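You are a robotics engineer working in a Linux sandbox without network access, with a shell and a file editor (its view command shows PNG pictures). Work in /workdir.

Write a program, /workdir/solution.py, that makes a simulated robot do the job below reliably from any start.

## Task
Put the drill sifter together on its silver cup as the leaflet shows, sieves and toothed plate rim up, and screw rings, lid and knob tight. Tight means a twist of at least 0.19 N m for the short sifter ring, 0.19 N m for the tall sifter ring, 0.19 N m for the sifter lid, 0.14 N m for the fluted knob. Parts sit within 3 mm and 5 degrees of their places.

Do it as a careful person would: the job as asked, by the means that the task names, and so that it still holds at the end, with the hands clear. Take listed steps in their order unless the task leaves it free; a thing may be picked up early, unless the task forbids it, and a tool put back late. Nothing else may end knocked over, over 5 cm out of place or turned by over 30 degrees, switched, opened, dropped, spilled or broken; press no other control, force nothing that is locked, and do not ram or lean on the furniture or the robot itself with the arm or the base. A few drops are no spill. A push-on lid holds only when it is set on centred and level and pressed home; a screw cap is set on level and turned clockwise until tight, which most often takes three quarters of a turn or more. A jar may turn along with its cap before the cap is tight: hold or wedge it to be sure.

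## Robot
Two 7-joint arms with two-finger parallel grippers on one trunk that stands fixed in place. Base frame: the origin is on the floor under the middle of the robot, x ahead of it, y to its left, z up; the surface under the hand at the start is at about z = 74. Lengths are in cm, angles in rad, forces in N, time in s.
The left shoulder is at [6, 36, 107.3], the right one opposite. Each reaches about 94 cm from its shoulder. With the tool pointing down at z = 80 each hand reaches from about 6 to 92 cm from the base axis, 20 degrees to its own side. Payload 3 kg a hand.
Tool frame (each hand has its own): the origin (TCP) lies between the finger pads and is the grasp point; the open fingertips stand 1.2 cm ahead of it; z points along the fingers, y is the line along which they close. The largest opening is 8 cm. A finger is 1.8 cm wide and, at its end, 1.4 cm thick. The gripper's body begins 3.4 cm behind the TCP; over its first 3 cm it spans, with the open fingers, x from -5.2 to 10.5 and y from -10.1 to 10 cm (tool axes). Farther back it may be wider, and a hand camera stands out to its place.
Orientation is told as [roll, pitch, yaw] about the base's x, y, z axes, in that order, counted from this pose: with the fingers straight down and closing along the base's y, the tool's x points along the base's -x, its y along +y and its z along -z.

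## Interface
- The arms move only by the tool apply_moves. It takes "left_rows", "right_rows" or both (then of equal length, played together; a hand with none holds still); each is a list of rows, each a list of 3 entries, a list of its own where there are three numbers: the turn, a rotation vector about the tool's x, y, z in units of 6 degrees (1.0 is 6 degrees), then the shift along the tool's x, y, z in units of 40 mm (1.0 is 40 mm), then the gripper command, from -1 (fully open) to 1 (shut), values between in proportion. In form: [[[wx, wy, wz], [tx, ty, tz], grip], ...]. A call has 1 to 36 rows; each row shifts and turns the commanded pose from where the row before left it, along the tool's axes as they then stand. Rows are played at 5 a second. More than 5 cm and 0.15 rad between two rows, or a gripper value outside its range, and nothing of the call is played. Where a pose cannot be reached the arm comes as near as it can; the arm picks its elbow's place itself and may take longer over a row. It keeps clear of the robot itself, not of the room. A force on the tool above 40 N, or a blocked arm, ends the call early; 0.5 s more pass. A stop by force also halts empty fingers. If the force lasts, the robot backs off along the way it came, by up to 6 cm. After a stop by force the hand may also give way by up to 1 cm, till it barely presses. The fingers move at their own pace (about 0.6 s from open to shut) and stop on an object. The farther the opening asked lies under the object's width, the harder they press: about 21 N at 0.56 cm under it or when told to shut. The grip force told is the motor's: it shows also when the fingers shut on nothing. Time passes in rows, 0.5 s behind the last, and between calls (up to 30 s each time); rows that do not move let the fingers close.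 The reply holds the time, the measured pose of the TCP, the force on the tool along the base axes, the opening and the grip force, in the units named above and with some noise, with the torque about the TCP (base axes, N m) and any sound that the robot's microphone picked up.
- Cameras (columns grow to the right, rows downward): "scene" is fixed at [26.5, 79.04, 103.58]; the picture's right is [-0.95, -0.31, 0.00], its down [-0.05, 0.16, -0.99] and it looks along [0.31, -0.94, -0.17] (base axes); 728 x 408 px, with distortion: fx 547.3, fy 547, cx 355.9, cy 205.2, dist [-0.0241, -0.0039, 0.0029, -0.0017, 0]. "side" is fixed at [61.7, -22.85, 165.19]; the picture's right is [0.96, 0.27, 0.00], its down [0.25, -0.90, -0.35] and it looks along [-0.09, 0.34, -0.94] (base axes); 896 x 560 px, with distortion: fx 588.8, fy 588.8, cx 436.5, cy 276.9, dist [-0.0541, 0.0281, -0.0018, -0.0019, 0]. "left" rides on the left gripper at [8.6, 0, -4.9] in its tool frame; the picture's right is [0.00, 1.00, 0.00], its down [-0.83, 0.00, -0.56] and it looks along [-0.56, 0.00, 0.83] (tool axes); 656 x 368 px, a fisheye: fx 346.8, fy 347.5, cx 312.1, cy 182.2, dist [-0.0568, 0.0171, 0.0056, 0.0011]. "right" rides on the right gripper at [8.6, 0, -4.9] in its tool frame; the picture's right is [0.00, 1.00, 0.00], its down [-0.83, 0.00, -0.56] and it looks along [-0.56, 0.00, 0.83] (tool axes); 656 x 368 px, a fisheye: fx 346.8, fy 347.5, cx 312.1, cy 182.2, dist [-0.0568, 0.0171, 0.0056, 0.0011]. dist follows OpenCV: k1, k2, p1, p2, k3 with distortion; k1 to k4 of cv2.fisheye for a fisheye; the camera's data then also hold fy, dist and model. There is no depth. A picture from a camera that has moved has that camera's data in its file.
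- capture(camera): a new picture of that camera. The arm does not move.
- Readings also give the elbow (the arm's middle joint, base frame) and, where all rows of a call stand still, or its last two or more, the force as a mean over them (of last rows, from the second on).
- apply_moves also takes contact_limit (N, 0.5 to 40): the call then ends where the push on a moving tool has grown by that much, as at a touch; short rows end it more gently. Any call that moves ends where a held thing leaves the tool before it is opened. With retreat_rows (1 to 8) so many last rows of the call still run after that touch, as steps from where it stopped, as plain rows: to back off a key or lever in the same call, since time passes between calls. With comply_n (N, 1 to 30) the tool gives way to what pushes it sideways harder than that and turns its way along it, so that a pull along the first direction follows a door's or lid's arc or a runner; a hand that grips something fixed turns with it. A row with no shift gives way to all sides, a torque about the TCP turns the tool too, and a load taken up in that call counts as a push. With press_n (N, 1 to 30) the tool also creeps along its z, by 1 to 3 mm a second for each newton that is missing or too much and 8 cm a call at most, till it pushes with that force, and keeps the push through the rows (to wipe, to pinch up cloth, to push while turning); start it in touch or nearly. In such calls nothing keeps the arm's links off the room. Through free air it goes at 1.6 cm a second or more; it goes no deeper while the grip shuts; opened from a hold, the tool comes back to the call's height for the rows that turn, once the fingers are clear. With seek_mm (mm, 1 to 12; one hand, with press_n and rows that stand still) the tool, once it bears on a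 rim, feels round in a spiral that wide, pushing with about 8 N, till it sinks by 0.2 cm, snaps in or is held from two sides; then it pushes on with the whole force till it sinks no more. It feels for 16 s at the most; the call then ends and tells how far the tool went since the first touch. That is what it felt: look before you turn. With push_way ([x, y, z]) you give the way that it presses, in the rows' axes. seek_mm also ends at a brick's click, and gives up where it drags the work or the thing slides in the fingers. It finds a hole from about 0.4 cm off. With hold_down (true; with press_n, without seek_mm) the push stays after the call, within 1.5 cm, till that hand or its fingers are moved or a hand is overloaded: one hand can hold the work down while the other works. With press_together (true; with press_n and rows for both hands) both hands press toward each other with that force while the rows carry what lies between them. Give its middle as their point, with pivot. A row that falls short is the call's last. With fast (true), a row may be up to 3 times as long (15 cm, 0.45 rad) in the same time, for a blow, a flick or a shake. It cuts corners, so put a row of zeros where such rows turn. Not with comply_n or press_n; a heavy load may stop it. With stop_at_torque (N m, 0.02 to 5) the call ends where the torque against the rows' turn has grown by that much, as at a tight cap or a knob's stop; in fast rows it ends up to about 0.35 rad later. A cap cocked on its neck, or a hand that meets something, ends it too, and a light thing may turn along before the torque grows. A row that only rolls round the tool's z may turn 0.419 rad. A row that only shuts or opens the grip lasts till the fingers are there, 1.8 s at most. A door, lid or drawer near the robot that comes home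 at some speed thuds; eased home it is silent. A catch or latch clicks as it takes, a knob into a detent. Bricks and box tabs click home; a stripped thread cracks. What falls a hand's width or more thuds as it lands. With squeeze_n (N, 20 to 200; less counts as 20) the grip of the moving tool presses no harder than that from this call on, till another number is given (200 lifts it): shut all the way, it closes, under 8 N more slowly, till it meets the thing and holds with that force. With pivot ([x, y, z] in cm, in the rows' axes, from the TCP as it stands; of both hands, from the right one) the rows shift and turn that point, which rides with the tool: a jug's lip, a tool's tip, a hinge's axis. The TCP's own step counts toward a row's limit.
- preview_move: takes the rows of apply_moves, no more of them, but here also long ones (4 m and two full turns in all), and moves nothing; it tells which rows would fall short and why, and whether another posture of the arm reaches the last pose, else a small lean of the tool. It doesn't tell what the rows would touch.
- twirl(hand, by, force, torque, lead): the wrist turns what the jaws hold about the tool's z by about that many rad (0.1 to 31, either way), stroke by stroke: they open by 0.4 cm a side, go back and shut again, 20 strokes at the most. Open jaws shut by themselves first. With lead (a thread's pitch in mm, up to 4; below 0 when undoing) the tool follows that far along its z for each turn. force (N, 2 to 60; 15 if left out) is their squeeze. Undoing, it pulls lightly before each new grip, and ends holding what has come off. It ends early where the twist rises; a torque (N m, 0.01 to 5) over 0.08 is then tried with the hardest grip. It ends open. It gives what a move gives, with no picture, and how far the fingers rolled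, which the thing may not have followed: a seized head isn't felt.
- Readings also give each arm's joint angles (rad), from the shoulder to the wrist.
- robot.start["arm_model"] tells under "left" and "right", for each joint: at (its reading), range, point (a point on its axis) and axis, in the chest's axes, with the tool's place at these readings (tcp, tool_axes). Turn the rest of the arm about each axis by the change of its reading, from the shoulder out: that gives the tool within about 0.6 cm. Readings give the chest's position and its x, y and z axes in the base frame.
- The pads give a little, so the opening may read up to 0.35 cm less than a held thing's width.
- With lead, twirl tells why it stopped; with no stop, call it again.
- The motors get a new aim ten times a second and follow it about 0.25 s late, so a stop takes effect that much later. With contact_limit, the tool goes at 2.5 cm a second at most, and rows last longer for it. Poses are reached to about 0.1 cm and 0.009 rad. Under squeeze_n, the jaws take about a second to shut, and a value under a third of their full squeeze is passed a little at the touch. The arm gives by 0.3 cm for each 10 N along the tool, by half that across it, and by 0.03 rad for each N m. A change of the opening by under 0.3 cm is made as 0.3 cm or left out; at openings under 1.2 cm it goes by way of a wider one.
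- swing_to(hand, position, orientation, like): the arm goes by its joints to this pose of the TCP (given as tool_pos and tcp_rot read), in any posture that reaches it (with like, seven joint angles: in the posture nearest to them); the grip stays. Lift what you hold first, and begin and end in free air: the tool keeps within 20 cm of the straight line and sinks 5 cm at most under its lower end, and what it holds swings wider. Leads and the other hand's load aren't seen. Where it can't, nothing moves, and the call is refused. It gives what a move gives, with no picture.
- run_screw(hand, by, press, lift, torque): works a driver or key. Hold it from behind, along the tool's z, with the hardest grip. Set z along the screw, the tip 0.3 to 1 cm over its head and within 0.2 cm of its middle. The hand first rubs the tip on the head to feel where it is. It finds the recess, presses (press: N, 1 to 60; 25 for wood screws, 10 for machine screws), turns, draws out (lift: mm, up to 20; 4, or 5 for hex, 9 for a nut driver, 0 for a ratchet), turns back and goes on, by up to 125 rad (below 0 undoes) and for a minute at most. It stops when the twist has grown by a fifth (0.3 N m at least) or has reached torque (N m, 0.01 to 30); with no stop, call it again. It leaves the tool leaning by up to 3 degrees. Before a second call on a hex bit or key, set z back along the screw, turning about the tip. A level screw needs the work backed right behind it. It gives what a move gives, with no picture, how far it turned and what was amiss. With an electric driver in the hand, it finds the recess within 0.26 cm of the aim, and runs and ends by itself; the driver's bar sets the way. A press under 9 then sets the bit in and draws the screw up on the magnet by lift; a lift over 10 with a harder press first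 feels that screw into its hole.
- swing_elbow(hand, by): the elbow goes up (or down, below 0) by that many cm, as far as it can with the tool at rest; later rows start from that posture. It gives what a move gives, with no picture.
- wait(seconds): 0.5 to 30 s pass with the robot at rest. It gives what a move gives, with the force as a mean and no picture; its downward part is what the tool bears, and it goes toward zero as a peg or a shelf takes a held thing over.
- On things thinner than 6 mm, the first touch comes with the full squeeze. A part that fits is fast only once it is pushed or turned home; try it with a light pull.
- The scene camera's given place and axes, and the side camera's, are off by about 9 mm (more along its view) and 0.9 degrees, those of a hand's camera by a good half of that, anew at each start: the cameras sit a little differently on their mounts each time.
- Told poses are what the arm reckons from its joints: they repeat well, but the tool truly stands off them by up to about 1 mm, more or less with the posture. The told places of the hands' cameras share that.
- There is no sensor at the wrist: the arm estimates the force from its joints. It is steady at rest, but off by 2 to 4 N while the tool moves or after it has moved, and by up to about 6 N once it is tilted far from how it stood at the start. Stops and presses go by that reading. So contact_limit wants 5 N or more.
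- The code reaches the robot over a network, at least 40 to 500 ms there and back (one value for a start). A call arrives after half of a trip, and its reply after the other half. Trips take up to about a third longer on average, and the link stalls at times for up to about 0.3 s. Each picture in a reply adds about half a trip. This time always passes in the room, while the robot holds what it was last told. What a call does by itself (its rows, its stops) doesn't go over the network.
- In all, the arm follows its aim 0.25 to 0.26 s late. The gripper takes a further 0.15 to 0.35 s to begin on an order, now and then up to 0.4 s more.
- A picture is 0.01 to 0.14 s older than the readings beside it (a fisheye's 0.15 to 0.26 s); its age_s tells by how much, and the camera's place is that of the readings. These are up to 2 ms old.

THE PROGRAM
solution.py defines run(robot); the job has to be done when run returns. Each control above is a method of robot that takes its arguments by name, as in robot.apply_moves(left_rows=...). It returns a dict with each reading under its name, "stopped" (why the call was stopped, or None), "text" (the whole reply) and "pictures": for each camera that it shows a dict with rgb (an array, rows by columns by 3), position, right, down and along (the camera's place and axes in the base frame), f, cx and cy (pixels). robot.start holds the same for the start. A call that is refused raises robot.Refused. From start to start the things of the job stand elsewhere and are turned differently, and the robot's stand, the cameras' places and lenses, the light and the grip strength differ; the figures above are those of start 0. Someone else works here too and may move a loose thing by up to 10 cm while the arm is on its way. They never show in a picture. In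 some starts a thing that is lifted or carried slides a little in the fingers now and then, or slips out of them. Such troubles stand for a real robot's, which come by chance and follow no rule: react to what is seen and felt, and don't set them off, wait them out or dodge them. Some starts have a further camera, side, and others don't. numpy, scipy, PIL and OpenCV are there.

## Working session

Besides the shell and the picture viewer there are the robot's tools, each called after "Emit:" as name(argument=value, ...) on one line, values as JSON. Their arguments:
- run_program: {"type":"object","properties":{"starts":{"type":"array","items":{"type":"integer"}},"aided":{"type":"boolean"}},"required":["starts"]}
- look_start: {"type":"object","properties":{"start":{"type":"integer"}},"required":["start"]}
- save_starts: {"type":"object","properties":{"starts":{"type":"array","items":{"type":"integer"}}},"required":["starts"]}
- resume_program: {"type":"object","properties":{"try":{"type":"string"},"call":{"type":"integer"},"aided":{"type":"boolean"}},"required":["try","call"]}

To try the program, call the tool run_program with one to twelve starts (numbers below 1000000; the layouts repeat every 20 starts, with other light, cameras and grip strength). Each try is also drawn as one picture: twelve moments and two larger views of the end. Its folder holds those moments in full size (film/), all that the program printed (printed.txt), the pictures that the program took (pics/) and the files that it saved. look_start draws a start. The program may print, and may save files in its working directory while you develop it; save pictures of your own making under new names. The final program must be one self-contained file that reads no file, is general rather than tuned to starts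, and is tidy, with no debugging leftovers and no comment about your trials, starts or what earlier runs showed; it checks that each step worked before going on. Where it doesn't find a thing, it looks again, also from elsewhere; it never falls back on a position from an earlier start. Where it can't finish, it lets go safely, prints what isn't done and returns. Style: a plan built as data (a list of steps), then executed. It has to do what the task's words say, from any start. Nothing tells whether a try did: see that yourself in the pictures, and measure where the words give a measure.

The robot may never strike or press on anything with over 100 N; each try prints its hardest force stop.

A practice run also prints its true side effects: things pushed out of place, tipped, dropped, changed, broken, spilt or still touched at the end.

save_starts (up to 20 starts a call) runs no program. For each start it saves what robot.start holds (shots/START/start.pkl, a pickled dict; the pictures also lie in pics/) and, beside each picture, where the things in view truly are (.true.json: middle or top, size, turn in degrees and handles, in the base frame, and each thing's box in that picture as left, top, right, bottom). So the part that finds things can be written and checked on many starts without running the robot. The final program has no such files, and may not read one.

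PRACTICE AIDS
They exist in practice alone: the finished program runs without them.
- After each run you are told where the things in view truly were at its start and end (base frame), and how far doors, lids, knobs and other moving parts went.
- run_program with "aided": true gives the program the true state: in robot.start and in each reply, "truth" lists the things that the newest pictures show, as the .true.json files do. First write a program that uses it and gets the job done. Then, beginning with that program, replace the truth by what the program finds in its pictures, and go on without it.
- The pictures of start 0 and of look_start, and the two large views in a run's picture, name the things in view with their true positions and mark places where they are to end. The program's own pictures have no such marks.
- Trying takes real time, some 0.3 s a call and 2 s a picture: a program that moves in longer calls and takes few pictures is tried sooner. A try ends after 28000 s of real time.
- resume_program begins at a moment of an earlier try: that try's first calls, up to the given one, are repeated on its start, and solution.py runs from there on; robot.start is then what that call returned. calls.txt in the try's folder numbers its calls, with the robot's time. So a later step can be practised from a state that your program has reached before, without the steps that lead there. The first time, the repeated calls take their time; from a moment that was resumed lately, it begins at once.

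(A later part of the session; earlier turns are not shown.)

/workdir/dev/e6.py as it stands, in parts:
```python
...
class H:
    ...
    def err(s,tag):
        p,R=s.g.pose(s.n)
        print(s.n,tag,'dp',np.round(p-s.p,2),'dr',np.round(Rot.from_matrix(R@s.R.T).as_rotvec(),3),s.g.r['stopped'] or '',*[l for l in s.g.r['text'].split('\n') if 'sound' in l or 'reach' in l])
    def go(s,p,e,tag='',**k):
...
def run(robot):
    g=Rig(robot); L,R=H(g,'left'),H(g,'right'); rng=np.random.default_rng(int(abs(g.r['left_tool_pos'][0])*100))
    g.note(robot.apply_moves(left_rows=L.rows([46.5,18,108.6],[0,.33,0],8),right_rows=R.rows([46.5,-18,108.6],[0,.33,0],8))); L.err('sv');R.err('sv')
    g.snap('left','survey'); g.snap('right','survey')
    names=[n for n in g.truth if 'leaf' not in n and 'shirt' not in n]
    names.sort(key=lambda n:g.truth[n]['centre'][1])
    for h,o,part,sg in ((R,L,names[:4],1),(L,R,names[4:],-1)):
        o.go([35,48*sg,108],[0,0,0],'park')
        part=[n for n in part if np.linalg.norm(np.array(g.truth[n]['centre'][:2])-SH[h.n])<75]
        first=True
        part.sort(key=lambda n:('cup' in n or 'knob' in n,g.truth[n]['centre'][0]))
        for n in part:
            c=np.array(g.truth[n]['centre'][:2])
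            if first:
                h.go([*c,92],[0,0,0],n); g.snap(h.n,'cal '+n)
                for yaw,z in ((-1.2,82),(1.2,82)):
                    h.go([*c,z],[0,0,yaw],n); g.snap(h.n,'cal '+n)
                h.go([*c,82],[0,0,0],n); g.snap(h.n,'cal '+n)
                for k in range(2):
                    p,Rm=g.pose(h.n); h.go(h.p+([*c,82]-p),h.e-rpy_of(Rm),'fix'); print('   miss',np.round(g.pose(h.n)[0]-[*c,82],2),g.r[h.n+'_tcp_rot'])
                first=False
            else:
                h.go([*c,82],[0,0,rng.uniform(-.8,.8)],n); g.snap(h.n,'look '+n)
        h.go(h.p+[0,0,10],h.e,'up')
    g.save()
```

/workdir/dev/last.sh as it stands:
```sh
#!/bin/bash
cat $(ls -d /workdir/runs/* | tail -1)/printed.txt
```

Emit:
run_program(starts=[1,3,7,15], aided=true)

```text
start 1: the program ran to its end; ended at 53 s after 39 calls; force stops 0; side effects: none; picture: runs/018_start1/film.png
truly, at the start (base frame, cm): sifter cup middle [53.7, 4.1, 76.0], turned -106.0 degrees; fine sieve middle [51.0, -24.5, 74.6], turned -57.0 degrees; coarse sieve middle [45.9, 10.3, 74.6], turned -174.0 degrees; toothed plate middle [35.6, 18.6, 74.6], turned 25.0 degrees; short sifter ring middle [50.8, -4.9, 75.5], turned -179.0 degrees; tall sifter ring middle [50.1, 20.4, 76.0], turned -79.0 degrees; sifter lid middle [32.8, -28.0, 75.4], turned 25.0 degrees; fluted knob middle [39.8, -1.7, 75.0], turned -82.0 degrees; leaflet middle [70.4, -1.9, 87.3], turned -92.0 degrees; teal t-shirt middle [47.6, -61.0, 76.4], its own corners (two of the hem, then the upper outer ends) [[46.9, -58.0, 74.1], [45.7, -60.2, 74.1], [49.9, -65.9, 74.1], [39.6, -59.4, 74.7]], the middle of its top edge [53.7, -60.9, 75.0], 23% lying open
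truly, at the end (base frame, cm): sifter cup middle [53.7, 4.1, 76.0], turned -106.0 degrees; fine sieve middle [51.0, -24.5, 74.6], turned -57.0 degrees; coarse sieve middle [45.9, 10.3, 74.6], turned -174.0 degrees; toothed plate middle [35.6, 18.6, 74.6], turned 25.0 degrees; short sifter ring middle [50.8, -4.9, 75.5], turned -179.0 degrees; tall sifter ring middle [50.1, 20.4, 76.0], turned -79.0 degrees; sifter lid middle [32.8, -28.0, 75.4], turned 25.0 degrees; fluted knob middle [39.8, -1.7, 75.0], turned -82.0 degrees; leaflet middle [70.4, -1.9, 87.3], turned -92.0 degrees; teal t-shirt middle [47.6, -61.0, 76.4], its own corners (two of the hem, then the upper outer ends) [[46.9, -58.0, 74.1], [45.7, -60.2, 74.1], [49.9, -65.9, 74.1], [39.6, -59.4, 74.7]], the middle of its top edge [53.7, -60.9, 75.0], 23% lying open
left sv dp [ 0.05  0.   -0.03] dr [ 0.    -0.     0.003] 
right sv dp [0.01 0.06 0.03] dr [-0.     0.001  0.002] 
left park dp [-0.01  0.02 -0.02] dr [-0.004  0.003  0.002] 
right sifter lid dp [ 0.04 -0.04 -0.04] dr [0.002 0.    0.002] 
right sifter lid dp [ 0.02  0.06 -0.02] dr [ 0.003 -0.001 -0.002] 
right sifter lid dp [ 0.02  0.03 -0.06] dr [0.001 0.003 0.001] 
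right sifter lid dp [ 0.03  0.04 -0.05] dr [ 0.002 -0.005  0.   ] 
right fix dp [ 0.03 -0.01  0.  ] dr [-0.     0.002  0.002] 
   miss [ 0.   -0.05  0.05] [-0.002, 0.007, 0.002]
right fix dp [ 0.06  0.05 -0.03] dr [ 0.002 -0.003  0.004] 
   miss [ 0.03  0.06 -0.03] [0.002, -0.005, 0.002]
right short sifter ring dp [ 0.02 -0.02  0.  ] dr [ 0.002  0.    -0.003] 
right fine sieve dp [0.01 0.   0.  ] dr [-0.002 -0.003  0.001] 
right fluted knob dp [ 0.02 -0.02  0.06] dr [ 0.     0.    -0.004] 
right up dp [ 0.01 -0.   -0.01] dr [ 0.     0.    -0.004] 
right park dp [-0.05  0.06 -0.14] dr [ 0.003  0.001 -0.   ] 
left toothed plate dp [-0.05 -0.04 -0.01] dr [-0.002  0.003  0.002] 
left toothed plate dp [-0.03 -0.02  0.01] dr [ 0.001  0.003 -0.001] 
left toothed plate dp [-0.04  0.03  0.04] dr [ 0.002 -0.002  0.001] 
left toothed plate dp [-0.05  0.    0.03] dr [-0.002 -0.     0.002] 
left fix dp [ 0.01 -0.04  0.03] dr [-0.004 -0.     0.005] 
   miss [ 0.06 -0.04  0.  ] [-0.002, 0.0, 0.003]
left fix dp [-0.03 -0.05  0.06] dr [-0.006  0.    -0.   ] 
   miss [-0.04 -0.01  0.03] [-0.002, 0.0, -0.005]
left coarse sieve dp [-0.01 -0.02  0.04] dr [ 0.001  0.003 -0.002] 
left tall sifter ring dp [-0.06  0.03  0.05] dr [-0.002 -0.     0.001] 
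left sifter cup dp [ 0.03 -0.06  0.  ] dr [-0.001  0.004  0.003] 
left up dp [0.   0.08 0.01] dr [-0.001  0.004  0.003]

start 3: the program ran to its end; ended at 59 s after 35 calls; force stops 0; side effects: none; picture: runs/018_start3/film.png
truly, at the start (base frame, cm): sifter cup middle [68.5, 18.1, 76.0], turned -172.0 degrees; fine sieve middle [70.8, 9.6, 74.6], turned 32.0 degrees; coarse sieve middle [53.9, 6.9, 74.6], turned -67.0 degrees; toothed plate middle [54.4, 36.4, 74.6], turned 83.0 degrees; short sifter ring middle [65.4, -12.7, 75.5], turned -138.0 degrees; tall sifter ring middle [72.8, 36.8, 76.0], turned 118.0 degrees; sifter lid middle [51.2, 23.7, 75.4], turned -107.0 degrees; fluted knob middle [59.0, 25.1, 75.0], turned -23.0 degrees; teal t-shirt middle [62.6, -46.0, 76.4], its own corners (two of the hem, then the upper outer ends) [[61.9, -43.0, 74.1], [60.7, -45.2, 74.1], [64.9, -50.9, 74.1], [54.6, -44.4, 74.7]], the middle of its top edge [68.7, -45.9, 75.0], 23% lying open; leaflet middle [87.3, 9.8, 87.3], turned -90.0 degrees
truly, at the end (base frame, cm): sifter cup middle [68.5, 18.1, 76.0], turned -172.0 degrees; fine sieve middle [70.8, 9.6, 74.6], turned 32.0 degrees; coarse sieve middle [53.9, 6.9, 74.6], turned -67.0 degrees; toothed plate middle [54.4, 36.4, 74.6], turned 83.0 degrees; short sifter ring middle [65.4, -12.7, 75.5], turned -138.0 degrees; tall sifter ring middle [72.8, 36.8, 76.0], turned 118.0 degrees; sifter lid middle [51.2, 23.7, 75.4], turned -107.0 degrees; fluted knob middle [59.0, 25.1, 75.0], turned -23.0 degrees; leaflet middle [87.3, 9.8, 87.3], turned -90.0 degrees; teal t-shirt middle [62.6, -46.0, 76.4], its own corners (two of the hem, then the upper outer ends) [[61.9, -43.0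, 74.1], [60.7, -45.2, 74.1], [64.9, -50.9, 74.1], [54.6, -44.4, 74.7]], the middle of its top edge [68.7, -45.9, 75.0], 23% lying open
left sv dp [-0.02 -0.08  0.01] dr [-0.002 -0.002 -0.004] 
right sv dp [0.   0.05 0.04] dr [-0.001  0.    -0.003] 
left park dp [ 0.02  0.   -0.05] dr [-0.003  0.002 -0.002] 
right coarse sieve dp [-0.04  0.09  0.02] dr [-0.002  0.002  0.005] 
right coarse sieve dp [0.03 0.04 0.06] dr [0.002 0.004 0.004] 
right coarse sieve dp [0.01 0.08 0.03] dr [-0.001 -0.004 -0.003] 
right coarse sieve dp [0.02 0.09 0.04] dr [0.004 0.002 0.002] 
right fix dp [0.04 0.04 0.03] dr [-0.001  0.    -0.003] 
   miss [ 0.02 -0.05 -0.01] [-0.005, -0.002, -0.005]
right fix dp [0.02 0.07 0.03] dr [ 0.002  0.002 -0.   ] 
   miss [-0.02  0.03  0.  ] [0.003, 0.002, 0.003]
right short sifter ring dp [0.   0.04 0.06] dr [ 0.     0.    -0.002] 
right up dp [0.   0.05 0.12] dr [ 0.     0.    -0.002] 
right park dp [ 0.01  0.09 -0.13] dr [0.002 0.    0.003] 
left sifter lid dp [-0.01 -0.06 -0.02] dr [-0.002  0.002 -0.003] 
left sifter lid dp [-0.04 -0.04  0.01] dr [ 0.003 -0.001 -0.001] 
left sifter lid dp [-0.06 -0.09  0.05] dr [ 0.002 -0.001 -0.001] 
left sifter lid dp [ 0.   -0.01  0.06] dr [ 0.004 -0.004  0.   ] 
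left fix dp [ 0.01 -0.02  0.02] dr [0.004 0.001 0.002] 
   miss [ 0.01 -0.01 -0.04] [0.0, 0.005, 0.002]
left fix dp [ 0.02 -0.03 -0.01] dr [0.004 0.006 0.004] 
   miss [ 0.01 -0.01 -0.03] [0.0, 0.005, 0.002]
left toothed plate dp [-0.02  0.03  0.  ] dr [ 0.001  0.004 -0.001] 
left tall sifter ring dp [ 0.01 -0.05  0.04] dr [-0.001  0.004  0.004] 
left fluted knob dp [-0.06 -0.05 -0.02] dr [-0.001  0.002 -0.   ] 
left up dp [-0.04 -0.02 -0.01] dr [-0.003  0.001 -0.   ]

start 7: the program ran to its end; ended at 52 s after 39 calls; force stops 0; side effects: none; picture: runs/018_start7/film.png
truly, at the start (base frame, cm): sifter cup middle [43.2, 5.5, 76.0], turned -27.0 degrees; fine sieve middle [49.7, -15.0, 74.6], turned -122.0 degrees; coarse sieve middle [54.8, 22.4, 74.6], turned 100.0 degrees; toothed plate middle [55.4, 30.7, 74.6], turned -135.0 degrees; short sifter ring middle [44.0, 22.7, 75.5], turned 15.0 degrees; tall sifter ring middle [60.7, 14.4, 76.0], turned -10.0 degrees; sifter lid middle [46.9, -5.1, 75.4], turned 21.0 degrees; fluted knob middle [61.1, 5.3, 75.0], turned 69.0 degrees; leaflet middle [77.0, 5.0, 87.3], turned -93.0 degrees
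truly, at the end (base frame, cm): sifter cup middle [43.2, 5.5, 76.0], turned -27.0 degrees; fine sieve middle [49.7, -15.0, 74.6], turned -122.0 degrees; coarse sieve middle [54.8, 22.4, 74.6], turned 100.0 degrees; toothed plate middle [55.4, 30.7, 74.6], turned -135.0 degrees; short sifter ring middle [44.0, 22.7, 75.5], turned 15.0 degrees; tall sifter ring middle [60.7, 14.4, 76.0], turned -10.0 degrees; sifter lid middle [46.9, -5.1, 75.4], turned 21.0 degrees; fluted knob middle [61.1, 5.3, 75.0], turned 69.0 degrees; leaflet middle [77.0, 5.0, 87.3], turned -93.0 degrees; teal t-shirt middle [52.6, -51.0, 76.4], its own corners (two of the hem, then the upper outer ends) [[51.9, -48.0, 74.1], [50.7, -50.2, 74.1], [55.0, -55.9, 74.1], [44.6, -49.3, 74.7]], the middle of its top edge [58.7, -50.9, 75.0], 23% lying open
left sv dp [0.   0.   0.03] dr [-0.003 -0.     0.003] 
right sv dp [0.02 0.03 0.05] dr [-0.002 -0.002 -0.   ] 
left park dp [-0.04  0.01 -0.03] dr [ 0.002  0.002 -0.   ] 
right sifter lid dp [-0.03  0.06  0.05] dr [0.004 0.004 0.002] 
right sifter lid dp [ 0.01  0.03 -0.01] dr [ 0.001 -0.002  0.001] 
right sifter lid dp [0.03 0.03 0.04] dr [ 0.    -0.005 -0.002] 
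right sifter lid dp [ 0.03 -0.01  0.02] dr [0.    0.002 0.   ] 
right fix dp [ 0.06 -0.01  0.04] dr [-0.     0.004  0.002] 
   miss [0.03 0.   0.02] [0.0, 0.002, 0.002]
right fix dp [-0.02  0.04  0.07] dr [-0.002 -0.001  0.004] 
   miss [-0.08  0.05  0.03] [-0.002, -0.005, 0.002]
right fine sieve dp [ 0.   -0.05  0.01] dr [ 0.002  0.002 -0.002] 
right sifter cup dp [-0.01 -0.02  0.  ] dr [0.002 0.002 0.003] 
right fluted knob dp [0.02 0.04 0.02] dr [-0.002  0.002  0.001] 
right up dp [-0.02  0.02  0.07] dr [-0.003  0.    -0.   ] 
right park dp [-0.04  0.03 -0.06] dr [ 0.002 -0.002 -0.003] 
left short sifter ring dp [ 0.01 -0.05  0.  ] dr [-0.002  0.003 -0.001] 
left short sifter ring dp [ 0.02 -0.05 -0.01] dr [0.    0.002 0.001] 
left short sifter ring dp [ 0.04  0.   -0.01] dr [-0.003 -0.001  0.003] 
left short sifter ring dp [ 0.04 -0.02 -0.02] dr [ 0.    -0.003  0.   ] 
left fix dp [-0.01 -0.02 -0.01] dr [ 0.    -0.006  0.002] 
   miss [-0.05  0.    0.01] [0.0, -0.003, 0.002]
left fix dp [ 0.   -0.02 -0.04] dr [ 0.003 -0.001  0.004] 
   miss [ 0.01  0.   -0.03] [0.003, 0.005, 0.002]
left coarse sieve dp [-0.01  0.02 -0.03] dr [0.    0.    0.001] 
left toothed plate dp [0.05 0.01 0.02] dr [ 0.001 -0.002  0.001] 
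left tall sifter ring dp [0.06 0.02 0.  ] dr [ 0.004  0.001 -0.001] 
left up dp [ 0.    0.05 -0.03] dr [ 0.004  0.001 -0.001]

start 15: the program ran to its end; ended at 66 s after 39 calls; force stops 0; side effects: none; picture: runs/018_start15/film.png
truly, at the start (base frame, cm): sifter cup middle [63.8, -31.1, 76.0], turned 61.0 degrees; fine sieve middle [63.1, -13.7, 74.6], turned -2.0 degrees; coarse sieve middle [57.2, 7.2, 74.6], turned 107.0 degrees; toothed plate middle [48.2, 2.7, 74.6], turned 14.0 degrees; short sifter ring middle [56.8, 15.5, 75.5], turned 26.0 degrees; tall sifter ring middle [61.9, 25.0, 76.0], turned -25.0 degrees; sifter lid middle [55.5, -16.9, 75.4], turned 169.0 degrees; fluted knob middle [56.3, -5.7, 75.0], turned -143.0 degrees; leaflet middle [77.2, -0.6, 87.3], turned -90.0 degrees
truly, at the end (base frame, cm): sifter cup middle [63.8, -31.1, 76.0], turned 61.0 degrees; fine sieve middle [63.1, -13.7, 74.6], turned -2.0 degrees; coarse sieve middle [57.2, 7.2, 74.6], turned 107.0 degrees; toothed plate middle [48.2, 2.7, 74.6], turned 14.0 degrees; short sifter ring middle [56.8, 15.5, 75.5], turned 26.0 degrees; tall sifter ring middle [61.9, 25.0, 76.0], turned -25.0 degrees; sifter lid middle [55.5, -16.9, 75.4], turned 169.0 degrees; fluted knob middle [56.3, -5.7, 75.0], turned -143.0 degrees; leaflet middle [77.2, -0.6, 87.3], turned -90.0 degrees; teal t-shirt middle [52.6, -66.0, 76.4], its own corners (two of the hem, then the upper outer ends) [[51.9, -63.0, 74.1], [50.7, -65.2, 74.1], [54.9, -70.9, 74.1], [44.6, -64.4, 74.7]], the middle of its top edge [58.7, -65.9, 75.0], 23% lying open
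left sv dp [ 0.02 -0.02  0.  ] dr [ 0.003 -0.    -0.001] 
right sv dp [ 0.02 -0.05  0.05] dr [-0.    -0.004 -0.004] 
left park dp [-0.02  0.   -0.03] dr [ 0.     0.002 -0.003] 
right sifter lid dp [0.03 0.   0.01] dr [ 0.     0.    -0.002] 
right sifter lid dp [0.05 0.   0.  ] dr [-0.003  0.002 -0.001] 
right sifter lid dp [ 0.05 -0.06  0.09] dr [-0.003 -0.001  0.001] 
right sifter lid dp [ 0.04 -0.02  0.07] dr [ 0.003 -0.    -0.003] 
right fix dp [ 0.05 -0.04 -0.01] dr [-0.001 -0.005  0.004] 
   miss [ 0.01 -0.02 -0.08] [-0.004, -0.005, 0.007]
right fix dp [ 0.02 -0.02  0.04] dr [-0.003  0.002  0.002] 
   miss [-0.03  0.02  0.05] [-0.002, 0.007, -0.002]
right fine sieve dp [0.06 0.   0.03] dr [ 0.     0.    -0.002] 
right fluted knob dp [ 0.04 -0.01  0.05] dr [-0.001 -0.005 -0.004] 
right sifter cup dp [ 0.03 -0.06  0.06] dr [ 0.002 -0.001  0.005] 
right up dp [ 0.04 -0.08  0.06] dr [ 0.003 -0.001  0.005] 
right park dp [-0.01  0.01  0.  ] dr [-0.002 -0.004 -0.004] 
left toothed plate dp [-0.06  0.03  0.03] dr [-0.002  0.002 -0.003] 
left toothed plate dp [0.02 0.06 0.04] dr [-0.003  0.001 -0.002] 
left toothed plate dp [-0.09  0.    0.05] dr [0.001 0.003 0.001] 
left toothed plate dp [-0.09  0.    0.06] dr [ 0.005  0.002 -0.002] 
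left fix dp [-0.06  0.   -0.02] dr [ 0.003 -0.002 -0.002] 
   miss [ 0.03  0.   -0.08] [-0.002, -0.004, 0.0]
left fix dp [-0.   -0.02  0.04] dr [ 0.001 -0.006 -0.002] 
   miss [ 0.06 -0.02  0.06] [-0.002, -0.004, 0.0]
left short sifter ring dp [-0.06  0.1  -0.03] dr [0.002 0.002 0.002] 
left coarse sieve dp [-0.08  0.03  0.06] dr [ 0.001  0.006 -0.003] 
left tall sifter ring dp [-0.06  0.04  0.03] dr [-0.004  0.004  0.002] 
left up dp [-0.08  0.01  0.07] dr [-0.002  0.004  0.002]
```

```bash
cd /workdir; ls -l --time-style=full-iso runs | tail -5; dev/last.sh
```

```text
drwxr-xr-x 4 agent agent 4096 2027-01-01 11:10:57.951265824 +0000 017_start5
drwxr-xr-x 4 agent agent 4096 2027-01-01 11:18:08.167286391 +0000 018_start1
drwxr-xr-x 4 agent agent 4096 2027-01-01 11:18:14.011286670 +0000 018_start15
drwxr-xr-x 4 agent agent 4096 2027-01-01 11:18:11.495286550 +0000 018_start3
drwxr-xr-x 4 agent agent 4096 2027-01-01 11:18:08.055286385 +0000 018_start7
left sv dp [0.   0.   0.03] dr [-0.003 -0.     0.003] 
right sv dp [0.02 0.03 0.05] dr [-0.002 -0.002 -0.   ] 
left park dp [-0.04  0.01 -0.03] dr [ 0.002  0.002 -0.   ] 
right sifter lid dp [-0.03  0.06  0.05] dr [0.004 0.004 0.002] 
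right sifter lid dp [ 0.01  0.03 -0.01] dr [ 0.001 -0.002  0.001] 
right sifter lid dp [0.03 0.03 0.04] dr [ 0.    -0.005 -0.002] 
right sifter lid dp [ 0.03 -0.01  0.02] dr [0.    0.002 0.   ] 
right fix dp [ 0.06 -0.01  0.04] dr [-0.     0.004  0.002] 
   miss [0.03 0.   0.02] [0.0, 0.002, 0.002]
right fix dp [-0.02  0.04  0.07] dr [-0.002 -0.001  0.004] 
   miss [-0.08  0.05  0.03] [-0.002, -0.005, 0.002]
right fine sieve dp [ 0.   -0.05  0.01] dr [ 0.002  0.002 -0.002] 
right sifter cup dp [-0.01 -0.02  0.  ] dr [0.002 0.002 0.003] 
right fluted knob dp [0.02 0.04 0.02] dr [-0.002  0.002  0.001] 
right up dp [-0.02  0.02  0.07] dr [-0.003  0.    -0.   ] 
right park dp [-0.04  0.03 -0.06] dr [ 0.002 -0.002 -0.003] 
left short sifter ring dp [ 0.01 -0.05  0.  ] dr [-0.002  0.003 -0.001] 
left short sifter ring dp [ 0.02 -0.05 -0.01] dr [0.    0.002 0.001] 
left short sifter ring dp [ 0.04  0.   -0.01] dr [-0.003 -0.001  0.003] 
left short sifter ring dp [ 0.04 -0.02 -0.02] dr [ 0.    -0.003  0.   ] 
left fix dp [-0.01 -0.02 -0.01] dr [ 0.    -0.006  0.002] 
   miss [-0.05  0.    0.01] [0.0, -0.003, 0.002]
left fix dp [ 0.   -0.02 -0.04] dr [ 0.003 -0.001  0.004] 
   miss [ 0.01  0.   -0.03] [0.003, 0.005, 0.002]
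left coarse sieve dp [-0.01  0.02 -0.03] dr [0.    0.    0.001] 
left toothed plate dp [0.05 0.01 0.02] dr [ 0.001 -0.002  0.001] 
left tall sifter ring dp [0.06 0.02 0.  ] dr [ 0.004  0.001 -0.001] 
left up dp [ 0.    0.05 -0.03] dr [ 0.004  0.001 -0.001] 
```

```bash
cd /workdir; sed -i 's/        print(s.n,tag/        if s.g.r["stopped"] or "reach" in s.g.r["text"]: print(s.n,tag/; s/; print(.   miss.*$//' dev/e6.py; sed -i 's/for k in range(2):/for k in range(0):/' dev/e6.py; cat dev/lib0.py dev/e6.py > solution.py
```

```text
(no output)
```

Emit:
run_program(starts=[20,22,24,26,28,29,30,32,33,34,36,38], aided=true)

```text
start 20: the program ran to its end; ended at 46 s after 35 calls; force stops 0; side effects: none; picture: runs/019_start20/film.png
truly, at the start (base frame, cm): sifter cup middle [65.1, 24.3, 76.0], turned -107.0 degrees; fine sieve middle [63.7, -18.3, 74.6], turned -90.0 degrees; coarse sieve middle [64.5, -6.3, 74.6], turned 76.0 degrees; toothed plate middle [63.6, 5.5, 74.6], turned -98.0 degrees; short sifter ring middle [52.1, 16.4, 75.5], turned -169.0 degrees; tall sifter ring middle [55.0, -3.3, 76.0], turned 52.0 degrees; sifter lid middle [53.0, -12.9, 75.4], turned -62.0 degrees; fluted knob middle [45.1, 22.3, 75.0], turned 129.0 degrees; leaflet middle [81.9, 1.8, 87.3], turned -90.0 degrees
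truly, at the end (base frame, cm): sifter cup middle [65.1, 24.3, 76.0], turned -107.0 degrees; fine sieve middle [63.7, -18.3, 74.6], turned -90.0 degrees; coarse sieve middle [64.5, -6.3, 74.6], turned 76.0 degrees; toothed plate middle [63.6, 5.5, 74.6], turned -98.0 degrees; short sifter ring middle [52.1, 16.4, 75.5], turned -169.0 degrees; tall sifter ring middle [55.0, -3.3, 76.0], turned 52.0 degrees; sifter lid middle [53.0, -12.9, 75.4], turned -62.0 degrees; fluted knob middle [45.1, 22.3, 75.0], turned 129.0 degrees; leaflet middle [81.9, 1.8, 87.3], turned -90.0 degrees; teal t-shirt middle [57.6, -61.0, 76.4], its own corners (two of the hem, then the upper outer ends) [[56.9, -58.0, 74.1], [55.7, -60.2, 74.1], [60.0, -65.9, 74.1], [49.6, -59.3, 74.7]], the middle of its top edge [63.7, -60.9, 75.0], 23% lying open

start 22: the program ran to its end; ended at 48 s after 35 calls; force stops 0; side effects: none; picture: runs/019_start22/film.png
truly, at the start (base frame, cm): sifter cup middle [50.1, 8.7, 76.0], turned 88.0 degrees; fine sieve middle [51.1, 33.9, 74.6], turned -72.0 degrees; coarse sieve middle [67.4, 21.8, 74.6], turned 120.0 degrees; toothed plate middle [52.7, 17.6, 74.6], turned -137.0 degrees; short sifter ring middle [60.2, -7.4, 75.5], turned 26.0 degrees; tall sifter ring middle [58.2, 25.4, 76.0], turned 93.0 degrees; sifter lid middle [64.1, 3.8, 75.4], turned 167.0 degrees; fluted knob middle [59.0, 36.4, 75.0], turned -97.0 degrees; leaflet middle [82.1, 18.7, 87.3], turned -90.0 degrees; teal t-shirt middle [57.6, -46.0, 76.4], its own corners (two of the hem, then the upper outer ends) [[56.9, -43.0, 74.1], [55.7, -45.2, 74.1], [59.9, -50.9, 74.1], [49.6, -44.4, 74.7]], the middle of its top edge [63.7, -45.9, 75.0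], 23% lying open
truly, at the end (base frame, cm): sifter cup middle [50.1, 8.7, 76.0], turned 88.0 degrees; fine sieve middle [51.1, 33.9, 74.6], turned -72.0 degrees; coarse sieve middle [67.4, 21.8, 74.6], turned 120.0 degrees; toothed plate middle [52.7, 17.6, 74.6], turned -137.0 degrees; short sifter ring middle [60.2, -7.4, 75.5], turned 26.0 degrees; tall sifter ring middle [58.2, 25.4, 76.0], turned 93.0 degrees; sifter lid middle [64.1, 3.8, 75.4], turned 167.0 degrees; fluted knob middle [59.0, 36.4, 75.0], turned -97.0 degrees; leaflet middle [82.1, 18.7, 87.3], turned -90.0 degrees; teal t-shirt middle [57.6, -46.0, 76.4], its own corners (two of the hem, then the upper outer ends) [[56.9, -43.0, 74.1], [55.7, -45.2, 74.1], [59.9, -50.9, 74.1], [49.6, -44.4, 74.7]], the middle of its top edge [63.7, -45.9, 75.0], 23% lying open

start 24: the program ran to its end; ended at 56 s after 35 calls; force stops 0; side effects: none; picture: runs/019_start24/film.png
truly, at the start (base frame, cm): sifter cup middle [53.1, -18.4, 76.0], turned -111.0 degrees; fine sieve middle [52.6, 13.6, 74.6], turned 153.0 degrees; coarse sieve middle [66.8, 16.8, 74.6], turned -126.0 degrees; toothed plate middle [67.2, 6.5, 74.6], turned -106.0 degrees; short sifter ring middle [52.4, -4.4, 75.5], turned 83.0 degrees; tall sifter ring middle [66.2, 25.4, 76.0], turned 60.0 degrees; sifter lid middle [62.1, -8.8, 75.4], turned 5.0 degrees; fluted knob middle [59.0, 8.2, 75.0], turned 75.0 degrees; leaflet middle [85.1, 6.2, 87.3], turned -91.0 degrees; teal t-shirt middle [62.6, -61.0, 76.4], its own corners (two of the hem, then the upper outer ends) [[61.9, -58.0, 74.1], [60.7, -60.2, 74.1], [65.0, -65.9, 74.1], [54.6, -59.3, 74.7]], the middle of its top edge [68.7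, -60.9, 75.0], 23% lying open
truly, at the end (base frame, cm): sifter cup middle [53.1, -18.4, 76.0], turned -111.0 degrees; fine sieve middle [52.6, 13.6, 74.6], turned 153.0 degrees; coarse sieve middle [66.8, 16.8, 74.6], turned -126.0 degrees; toothed plate middle [67.2, 6.5, 74.6], turned -106.0 degrees; short sifter ring middle [52.4, -4.4, 75.5], turned 83.0 degrees; tall sifter ring middle [66.2, 25.4, 76.0], turned 60.0 degrees; sifter lid middle [62.1, -8.8, 75.4], turned 5.0 degrees; fluted knob middle [59.0, 8.2, 75.0], turned 75.0 degrees; leaflet middle [85.1, 6.2, 87.3], turned -91.0 degrees; teal t-shirt middle [62.6, -61.0, 76.4], its own corners (two of the hem, then the upper outer ends) [[61.9, -58.0, 74.1], [60.7, -60.2, 74.1], [65.0, -65.9, 74.1], [54.6, -59.3, 74.7]], the middle of its top edge [68.7, -60.9, 75.0], 23% lying open

start 26: the program ran to its end; ended at 53 s after 35 calls; force stops 0; side effects: none; picture: runs/019_start26/film.png
truly, at the start (base frame, cm): sifter cup middle [54.6, 13.2, 76.0], turned -53.0 degrees; fine sieve middle [49.7, -13.7, 74.6], turned -48.0 degrees; coarse sieve middle [46.5, 12.0, 74.6], turned -99.0 degrees; toothed plate middle [62.5, 5.5, 74.6], turned -6.0 degrees; short sifter ring middle [61.7, -4.4, 75.5], turned 133.0 degrees; tall sifter ring middle [49.2, 3.1, 76.0], turned 176.0 degrees; sifter lid middle [46.3, -26.1, 75.4], turned 84.0 degrees; fluted knob middle [57.8, -12.8, 75.0], turned 92.0 degrees; leaflet middle [80.2, -6.6, 87.3], turned -88.0 degrees
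truly, at the end (base frame, cm): sifter cup middle [54.6, 13.2, 76.0], turned -53.0 degrees; fine sieve middle [49.7, -13.7, 74.6], turned -48.0 degrees; coarse sieve middle [46.5, 12.0, 74.6], turned -99.0 degrees; toothed plate middle [62.5, 5.5, 74.6], turned -6.0 degrees; short sifter ring middle [61.7, -4.4, 75.5], turned 133.0 degrees; tall sifter ring middle [49.2, 3.1, 76.0], turned 176.0 degrees; sifter lid middle [46.3, -26.1, 75.4], turned 84.0 degrees; fluted knob middle [57.8, -12.8, 75.0], turned 92.0 degrees; leaflet middle [80.2, -6.6, 87.3], turned -88.0 degrees; teal t-shirt middle [57.6, -66.0, 76.4], its own corners (two of the hem, then the upper outer ends) [[56.9, -63.0, 74.1], [55.7, -65.2, 74.1], [59.9, -70.9, 74.1], [49.6, -64.4, 74.7]], the middle of its top edge [63.7, -65.9, 75.0], 23% lying open

start 28: the program ran to its end; ended at 63 s after 35 calls; force stops 0; side effects: none; picture: runs/019_start28/film.png
truly, at the start (base frame, cm): sifter cup middle [54.9, 8.2, 76.0], turned 20.0 degrees; fine sieve middle [39.1, 13.9, 74.6], turned 57.0 degrees; coarse sieve middle [37.1, 32.5, 74.6], turned -27.0 degrees; toothed plate middle [49.6, 18.3, 74.6], turned 54.0 degrees; short sifter ring middle [39.9, 4.7, 75.5], turned -113.0 degrees; tall sifter ring middle [49.7, 33.7, 76.0], turned 105.0 degrees; sifter lid middle [48.0, -7.5, 75.4], turned -95.0 degrees; fluted knob middle [40.0, -14.1, 75.0], turned -144.0 degrees; leaflet middle [72.1, 13.2, 87.3], turned -90.0 degrees
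truly, at the end (base frame, cm): sifter cup middle [54.9, 8.2, 76.0], turned 20.0 degrees; fine sieve middle [39.1, 13.9, 74.6], turned 57.0 degrees; coarse sieve middle [37.1, 32.5, 74.6], turned -27.0 degrees; toothed plate middle [49.6, 18.3, 74.6], turned 54.0 degrees; short sifter ring middle [39.9, 4.7, 75.5], turned -113.0 degrees; tall sifter ring middle [49.7, 33.7, 76.0], turned 105.0 degrees; sifter lid middle [48.0, -7.5, 75.4], turned -95.0 degrees; fluted knob middle [40.0, -14.1, 75.0], turned -144.0 degrees; leaflet middle [72.1, 13.2, 87.3], turned -90.0 degrees; teal t-shirt middle [47.6, -51.0, 76.4], its own corners (two of the hem, then the upper outer ends) [[46.9, -48.0, 74.1], [45.7, -50.2, 74.1], [49.9, -55.9, 74.1], [39.6, -49.4, 74.7]], the middle of its top edge [53.7, -50.9, 75.0], 23% lying open

start 29: the program ran to its end; ended at 48 s after 35 calls; force stops 0; side effects: none; picture: runs/019_start29/film.png
truly, at the start (base frame, cm): sifter cup middle [53.7, -3.9, 76.0], turned -167.0 degrees; fine sieve middle [64.6, -6.4, 74.6], turned 42.0 degrees; coarse sieve middle [68.1, 32.3, 74.6], turned 176.0 degrees; toothed plate middle [58.9, 9.3, 74.6], turned -135.0 degrees; short sifter ring middle [66.1, -20.2, 75.5], turned 51.0 degrees; tall sifter ring middle [68.6, 18.2, 76.0], turned -70.0 degrees; sifter lid middle [54.9, 19.9, 75.4], turned -139.0 degrees; fluted knob middle [60.8, 29.1, 75.0], turned 179.0 degrees
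truly, at the end (base frame, cm): sifter cup middle [53.7, -3.9, 76.0], turned -167.0 degrees; fine sieve middle [64.6, -6.4, 74.6], turned 42.0 degrees; coarse sieve middle [68.1, 32.3, 74.6], turned 176.0 degrees; toothed plate middle [58.9, 9.3, 74.6], turned -135.0 degrees; short sifter ring middle [66.1, -20.2, 75.5], turned 51.0 degrees; tall sifter ring middle [68.6, 18.2, 76.0], turned -70.0 degrees; sifter lid middle [54.9, 19.9, 75.4], turned -139.0 degrees; fluted knob middle [60.8, 29.1, 75.0], turned 179.0 degrees; leaflet middle [86.1, 14.7, 87.3], turned -91.0 degrees; teal t-shirt middle [62.6, -51.0, 76.4], its own corners (two of the hem, then the upper outer ends) [[61.9, -48.0, 74.1], [60.7, -50.2, 74.1], [65.0, -55.9, 74.1], [54.6, -49.3, 74.7]], the middle of its top edge [68.7, -50.9, 75.0], 23% lying open

start 30: the program ran to its end; ended at 47 s after 35 calls; force stops 0; side effects: none; picture: runs/019_start30/film.png
truly, at the start (base frame, cm): sifter cup middle [59.5, 15.3, 76.0], turned -25.0 degrees; fine sieve middle [51.0, 8.4, 74.6], turned -96.0 degrees; coarse sieve middle [68.3, 27.8, 74.6], turned 33.0 degrees; toothed plate middle [50.5, 28.9, 74.6], turned -165.0 degrees; short sifter ring middle [63.8, -6.9, 75.5], turned -32.0 degrees; tall sifter ring middle [66.3, 5.5, 76.0], turned -139.0 degrees; sifter lid middle [58.6, -19.9, 75.4], turned -144.0 degrees; fluted knob middle [53.7, -6.4, 75.0], turned 140.0 degrees; leaflet middle [83.6, 2.5, 87.3], turned -93.0 degrees
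truly, at the end (base frame, cm): sifter cup middle [59.5, 15.3, 76.0], turned -25.0 degrees; fine sieve middle [51.0, 8.4, 74.6], turned -96.0 degrees; coarse sieve middle [68.3, 27.8, 74.6], turned 33.0 degrees; toothed plate middle [50.5, 28.9, 74.6], turned -165.0 degrees; short sifter ring middle [63.8, -6.9, 75.5], turned -32.0 degrees; tall sifter ring middle [66.3, 5.5, 76.0], turned -139.0 degrees; sifter lid middle [58.6, -19.9, 75.4], turned -144.0 degrees; fluted knob middle [53.7, -6.4, 75.0], turned 140.0 degrees; leaflet middle [83.6, 2.5, 87.3], turned -93.0 degrees; teal t-shirt middle [62.6, -56.0, 76.4], its own corners (two of the hem, then the upper outer ends) [[61.9, -53.0, 74.1], [60.7, -55.2, 74.1], [65.0, -60.9, 74.1], [54.6, -54.3, 74.7]], the middle of its top edge [68.7, -55.9, 75.0], 23% lying open

start 32: the program ran to its end; ended at 61 s after 35 calls; force stops 0; side effects: none; picture: runs/019_start32/film.png
truly, at the start (base frame, cm): sifter cup middle [55.6, -5.4, 76.0], turned 125.0 degrees; fine sieve middle [63.5, -18.1, 74.6], turned -22.0 degrees; coarse sieve middle [71.4, 20.9, 74.6], turned -27.0 degrees; toothed plate middle [65.6, 2.5, 74.6], turned 129.0 degrees; short sifter ring middle [51.4, 6.7, 75.5], turned -75.0 degrees; tall sifter ring middle [52.0, 23.6, 76.0], turned -118.0 degrees; sifter lid middle [54.6, -25.4, 75.4], turned -91.0 degrees; fluted knob middle [64.3, 18.0, 75.0], turned -100.0 degrees; teal t-shirt middle [62.6, -56.0, 76.4], its own corners (two of the hem, then the upper outer ends) [[61.9, -53.0, 74.1], [60.7, -55.2, 74.1], [64.9, -60.9, 74.1], [54.6, -54.4, 74.7]], the middle of its top edge [68.7, -55.9, 75.0], 23% lying open; leaflet middle [85.7, 8.2, 87.3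], turned -90.0 degrees
truly, at the end (base frame, cm): sifter cup middle [55.6, -5.4, 76.0], turned 125.0 degrees; fine sieve middle [63.5, -18.1, 74.6], turned -22.0 degrees; coarse sieve middle [71.4, 20.9, 74.6], turned -27.0 degrees; toothed plate middle [65.6, 2.5, 74.6], turned 129.0 degrees; short sifter ring middle [51.4, 6.7, 75.5], turned -75.0 degrees; tall sifter ring middle [52.0, 23.6, 76.0], turned -118.0 degrees; sifter lid middle [54.6, -25.4, 75.4], turned -91.0 degrees; fluted knob middle [64.3, 18.0, 75.0], turned -100.0 degrees; leaflet middle [85.7, 8.2, 87.3], turned -90.0 degrees; teal t-shirt middle [62.6, -56.0, 76.4], its own corners (two of the hem, then the upper outer ends) [[61.9, -53.0, 74.1], [60.7, -55.2, 74.1], [64.9, -60.9, 74.1], [54.6, -54.4, 74.7]], the middle of its top edge [68.7, -55.9, 75.0], 23% lying open

start 33: the program ran to its end; ended at 49 s after 35 calls; force stops 0; side effects: none; picture: runs/019_start33/film.png
truly, at the start (base frame, cm): sifter cup middle [51.2, -17.4, 76.0], turned -27.0 degrees; fine sieve middle [40.3, 4.9, 74.6], turned -178.0 degrees; coarse sieve middle [51.4, 20.1, 74.6], turned 91.0 degrees; toothed plate middle [40.4, 13.5, 74.6], turned 166.0 degrees; short sifter ring middle [61.9, 10.8, 75.5], turned -79.0 degrees; tall sifter ring middle [60.0, 20.6, 76.0], turned -167.0 degrees; sifter lid middle [50.8, 6.7, 75.4], turned 69.0 degrees; fluted knob middle [48.5, 13.5, 75.0], turned 3.0 degrees; leaflet middle [77.0, 0.4, 87.3], turned -91.0 degrees; teal t-shirt middle [52.6, -56.0, 76.4], its own corners (two of the hem, then the upper outer ends) [[51.9, -53.0, 74.1], [50.7, -55.2, 74.1], [54.9, -60.9, 74.1], [44.6, -54.4, 74.7]], the middle of its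 top edge [58.7, -55.9, 75.0], 23% lying open
truly, at the end (base frame, cm): sifter cup middle [51.2, -17.4, 76.0], turned -27.0 degrees; fine sieve middle [40.3, 4.9, 74.6], turned -178.0 degrees; coarse sieve middle [51.4, 20.1, 74.6], turned 91.0 degrees; toothed plate middle [40.4, 13.5, 74.6], turned 166.0 degrees; short sifter ring middle [61.9, 10.8, 75.5], turned -79.0 degrees; tall sifter ring middle [60.0, 20.6, 76.0], turned -167.0 degrees; sifter lid middle [50.8, 6.7, 75.4], turned 69.0 degrees; fluted knob middle [48.5, 13.5, 75.0], turned 3.0 degrees; leaflet middle [77.0, 0.4, 87.3], turned -91.0 degrees; teal t-shirt middle [52.6, -56.0, 76.4], its own corners (two of the hem, then the upper outer ends) [[51.9, -53.0, 74.1], [50.7, -55.2, 74.1], [54.9, -60.9, 74.1], [44.6, -54.4, 74.7]], the middle of its top edge [58.7, -55.9, 75.0], 23% lying open

start 34: the program ran to its end; ended at 46 s after 35 calls; force stops 0; side effects: none; picture: runs/019_start34/film.png
truly, at the start (base frame, cm): sifter cup middle [55.4, 17.1, 76.0], turned -91.0 degrees; fine sieve middle [50.9, -3.9, 74.6], turned 76.0 degrees; coarse sieve middle [65.4, -6.4, 74.6], turned 169.0 degrees; toothed plate middle [53.8, 25.7, 74.6], turned 106.0 degrees; short sifter ring middle [61.8, 2.5, 75.5], turned -74.0 degrees; tall sifter ring middle [72.7, 22.8, 76.0], turned 27.0 degrees; sifter lid middle [59.4, -15.2, 75.4], turned 70.0 degrees; fluted knob middle [73.1, 8.2, 75.0], turned 71.0 degrees; leaflet middle [88.0, 6.6, 87.3], turned -90.0 degrees
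truly, at the end (base frame, cm): sifter cup middle [55.4, 17.1, 76.0], turned -91.0 degrees; fine sieve middle [50.9, -3.9, 74.6], turned 76.0 degrees; coarse sieve middle [69.9, -8.7, 74.6], turned 169.0 degrees; toothed plate middle [53.8, 25.7, 74.6], turned 106.0 degrees; short sifter ring middle [61.8, 2.5, 75.5], turned -74.0 degrees; tall sifter ring middle [72.7, 22.8, 76.0], turned 27.0 degrees; sifter lid middle [59.4, -15.2, 75.4], turned 70.0 degrees; fluted knob middle [73.1, 8.2, 75.0], turned 71.0 degrees; leaflet middle [88.0, 6.6, 87.3], turned -90.0 degrees; teal t-shirt middle [62.6, -56.0, 76.4], its own corners (two of the hem, then the upper outer ends) [[61.9, -53.0, 74.1], [60.7, -55.2, 74.1], [64.9, -60.9, 74.1], [54.6, -54.4, 74.7]], the middle of its top edge [68.7, -55.9, 75.0], 23% lying open

start 36: the program ran to its end; ended at 47 s after 35 calls; force stops 0; side effects: none; picture: runs/019_start36/film.png
truly, at the start (base frame, cm): sifter cup middle [59.8, -15.5, 76.0], turned -47.0 degrees; fine sieve middle [73.5, -24.0, 74.6], turned 117.0 degrees; coarse sieve middle [42.1, 16.5, 74.6], turned 18.0 degrees; toothed plate middle [61.7, 12.5, 74.6], turned 139.0 degrees; short sifter ring middle [47.3, -6.8, 75.5], turned -148.0 degrees; tall sifter ring middle [52.0, 15.8, 76.0], turned 84.0 degrees; sifter lid middle [55.4, 2.8, 75.4], turned -29.0 degrees; fluted knob middle [67.6, 5.1, 75.0], turned -179.0 degrees; leaflet middle [82.2, 2.6, 87.3], turned -90.0 degrees; teal t-shirt middle [57.6, -61.0, 76.4], its own corners (two of the hem, then the upper outer ends) [[56.9, -58.0, 74.1], [55.7, -60.2, 74.1], [59.9, -65.9, 74.1], [49.6, -59.4, 74.7]], the middle of its top edge [63.7, -60.9, 75.0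], 23% lying open
truly, at the end (base frame, cm): sifter cup middle [59.8, -15.5, 76.0], turned -47.0 degrees; fine sieve middle [73.5, -24.0, 74.6], turned 117.0 degrees; coarse sieve middle [42.1, 16.5, 74.6], turned 18.0 degrees; toothed plate middle [61.7, 12.5, 74.6], turned 139.0 degrees; short sifter ring middle [47.3, -6.8, 75.5], turned -148.0 degrees; tall sifter ring middle [52.0, 15.8, 76.0], turned 84.0 degrees; sifter lid middle [55.4, 2.8, 75.4], turned -29.0 degrees; fluted knob middle [67.6, 5.1, 75.0], turned -179.0 degrees; leaflet middle [83.0, 2.2, 87.3], turned -87.0 degrees; teal t-shirt middle [57.6, -61.0, 76.4], its own corners (two of the hem, then the upper outer ends) [[56.9, -58.0, 74.1], [55.7, -60.2, 74.1], [59.9, -65.9, 74.1], [49.6, -59.4, 74.7]], the middle of its top edge [63.7, -60.9, 75.0], 23% lying open

start 38: the program ran to its end; ended at 52 s after 35 calls; force stops 0; side effects: none; picture: runs/019_start38/film.png
truly, at the start (base frame, cm): sifter cup middle [54.7, -4.9, 76.0], turned 105.0 degrees; fine sieve middle [63.6, -21.8, 74.6], turned -146.0 degrees; coarse sieve middle [63.3, -6.9, 74.6], turned 120.0 degrees; toothed plate middle [44.6, 3.6, 74.6], turned 67.0 degrees; short sifter ring middle [45.7, 17.3, 75.5], turned -121.0 degrees; tall sifter ring middle [65.6, 20.3, 76.0], turned -178.0 degrees; sifter lid middle [52.3, -32.4, 75.4], turned 176.0 degrees; fluted knob middle [63.7, 5.5, 75.0], turned -163.0 degrees; leaflet middle [79.8, -10.2, 87.3], turned -92.0 degrees; teal t-shirt middle [57.6, -61.0, 76.4], its own corners (two of the hem, then the upper outer ends) [[56.9, -58.0, 74.1], [55.7, -60.2, 74.1], [59.9, -65.9, 74.1], [49.6, -59.4, 74.7]], the middle of its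 top edge [63.7, -60.9, 75.0], 23% lying open
truly, at the end (base frame, cm): sifter cup middle [54.7, -4.9, 76.0], turned 105.0 degrees; fine sieve middle [63.6, -21.8, 74.6], turned -146.0 degrees; coarse sieve middle [63.3, -6.9, 74.6], turned 120.0 degrees; toothed plate middle [44.6, 3.6, 74.6], turned 67.0 degrees; short sifter ring middle [45.7, 17.3, 75.5], turned -121.0 degrees; tall sifter ring middle [65.6, 20.3, 76.0], turned -178.0 degrees; sifter lid middle [52.3, -32.4, 75.4], turned 176.0 degrees; fluted knob middle [63.7, 5.5, 75.0], turned -163.0 degrees; leaflet middle [79.8, -10.2, 87.3], turned -92.0 degrees; teal t-shirt middle [57.6, -61.0, 76.4], its own corners (two of the hem, then the upper outer ends) [[56.9, -58.0, 74.1], [55.7, -60.2, 74.1], [59.9, -65.9, 74.1], [49.6, -59.4, 74.7]], the middle of its top edge [63.7, -60.9, 75.0], 23% lying open
```

```bash
cd /workdir; cat > dev/data.py <<'E'
import pickle,glob,numpy as np,cv2
def logs(pat='01[89]_*'):
    for d in sorted(glob.glob('/workdir/runs/'+pat)):
        yield d.split('/')[-1], pickle.load(open(d+'/log.pkl','rb'))
def sheet(ims,name='a',cols=3):
    ims=list(ims)
    while len(ims)%cols: ims.append(np.zeros_like(ims[0]))
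    cv2.imwrite(f'/workdir/view/{name}.png',np.vstack([np.hstack(ims[i:i+cols]) for i in range(0,len(ims),cols)])[:,:,::-1])
E
python - <<'E'
import sys; sys.path.insert(0,'/workdir/dev')
from data import *
ims=[]
for n,L in logs():
    ims+= [L[k][2]['pictures'][L[k][1]]['rgb'] for k in (0,1)]
sheet(ims[:16],'a',4); sheet(ims[16:],'b',4)
E
```

```text
(no output)
```

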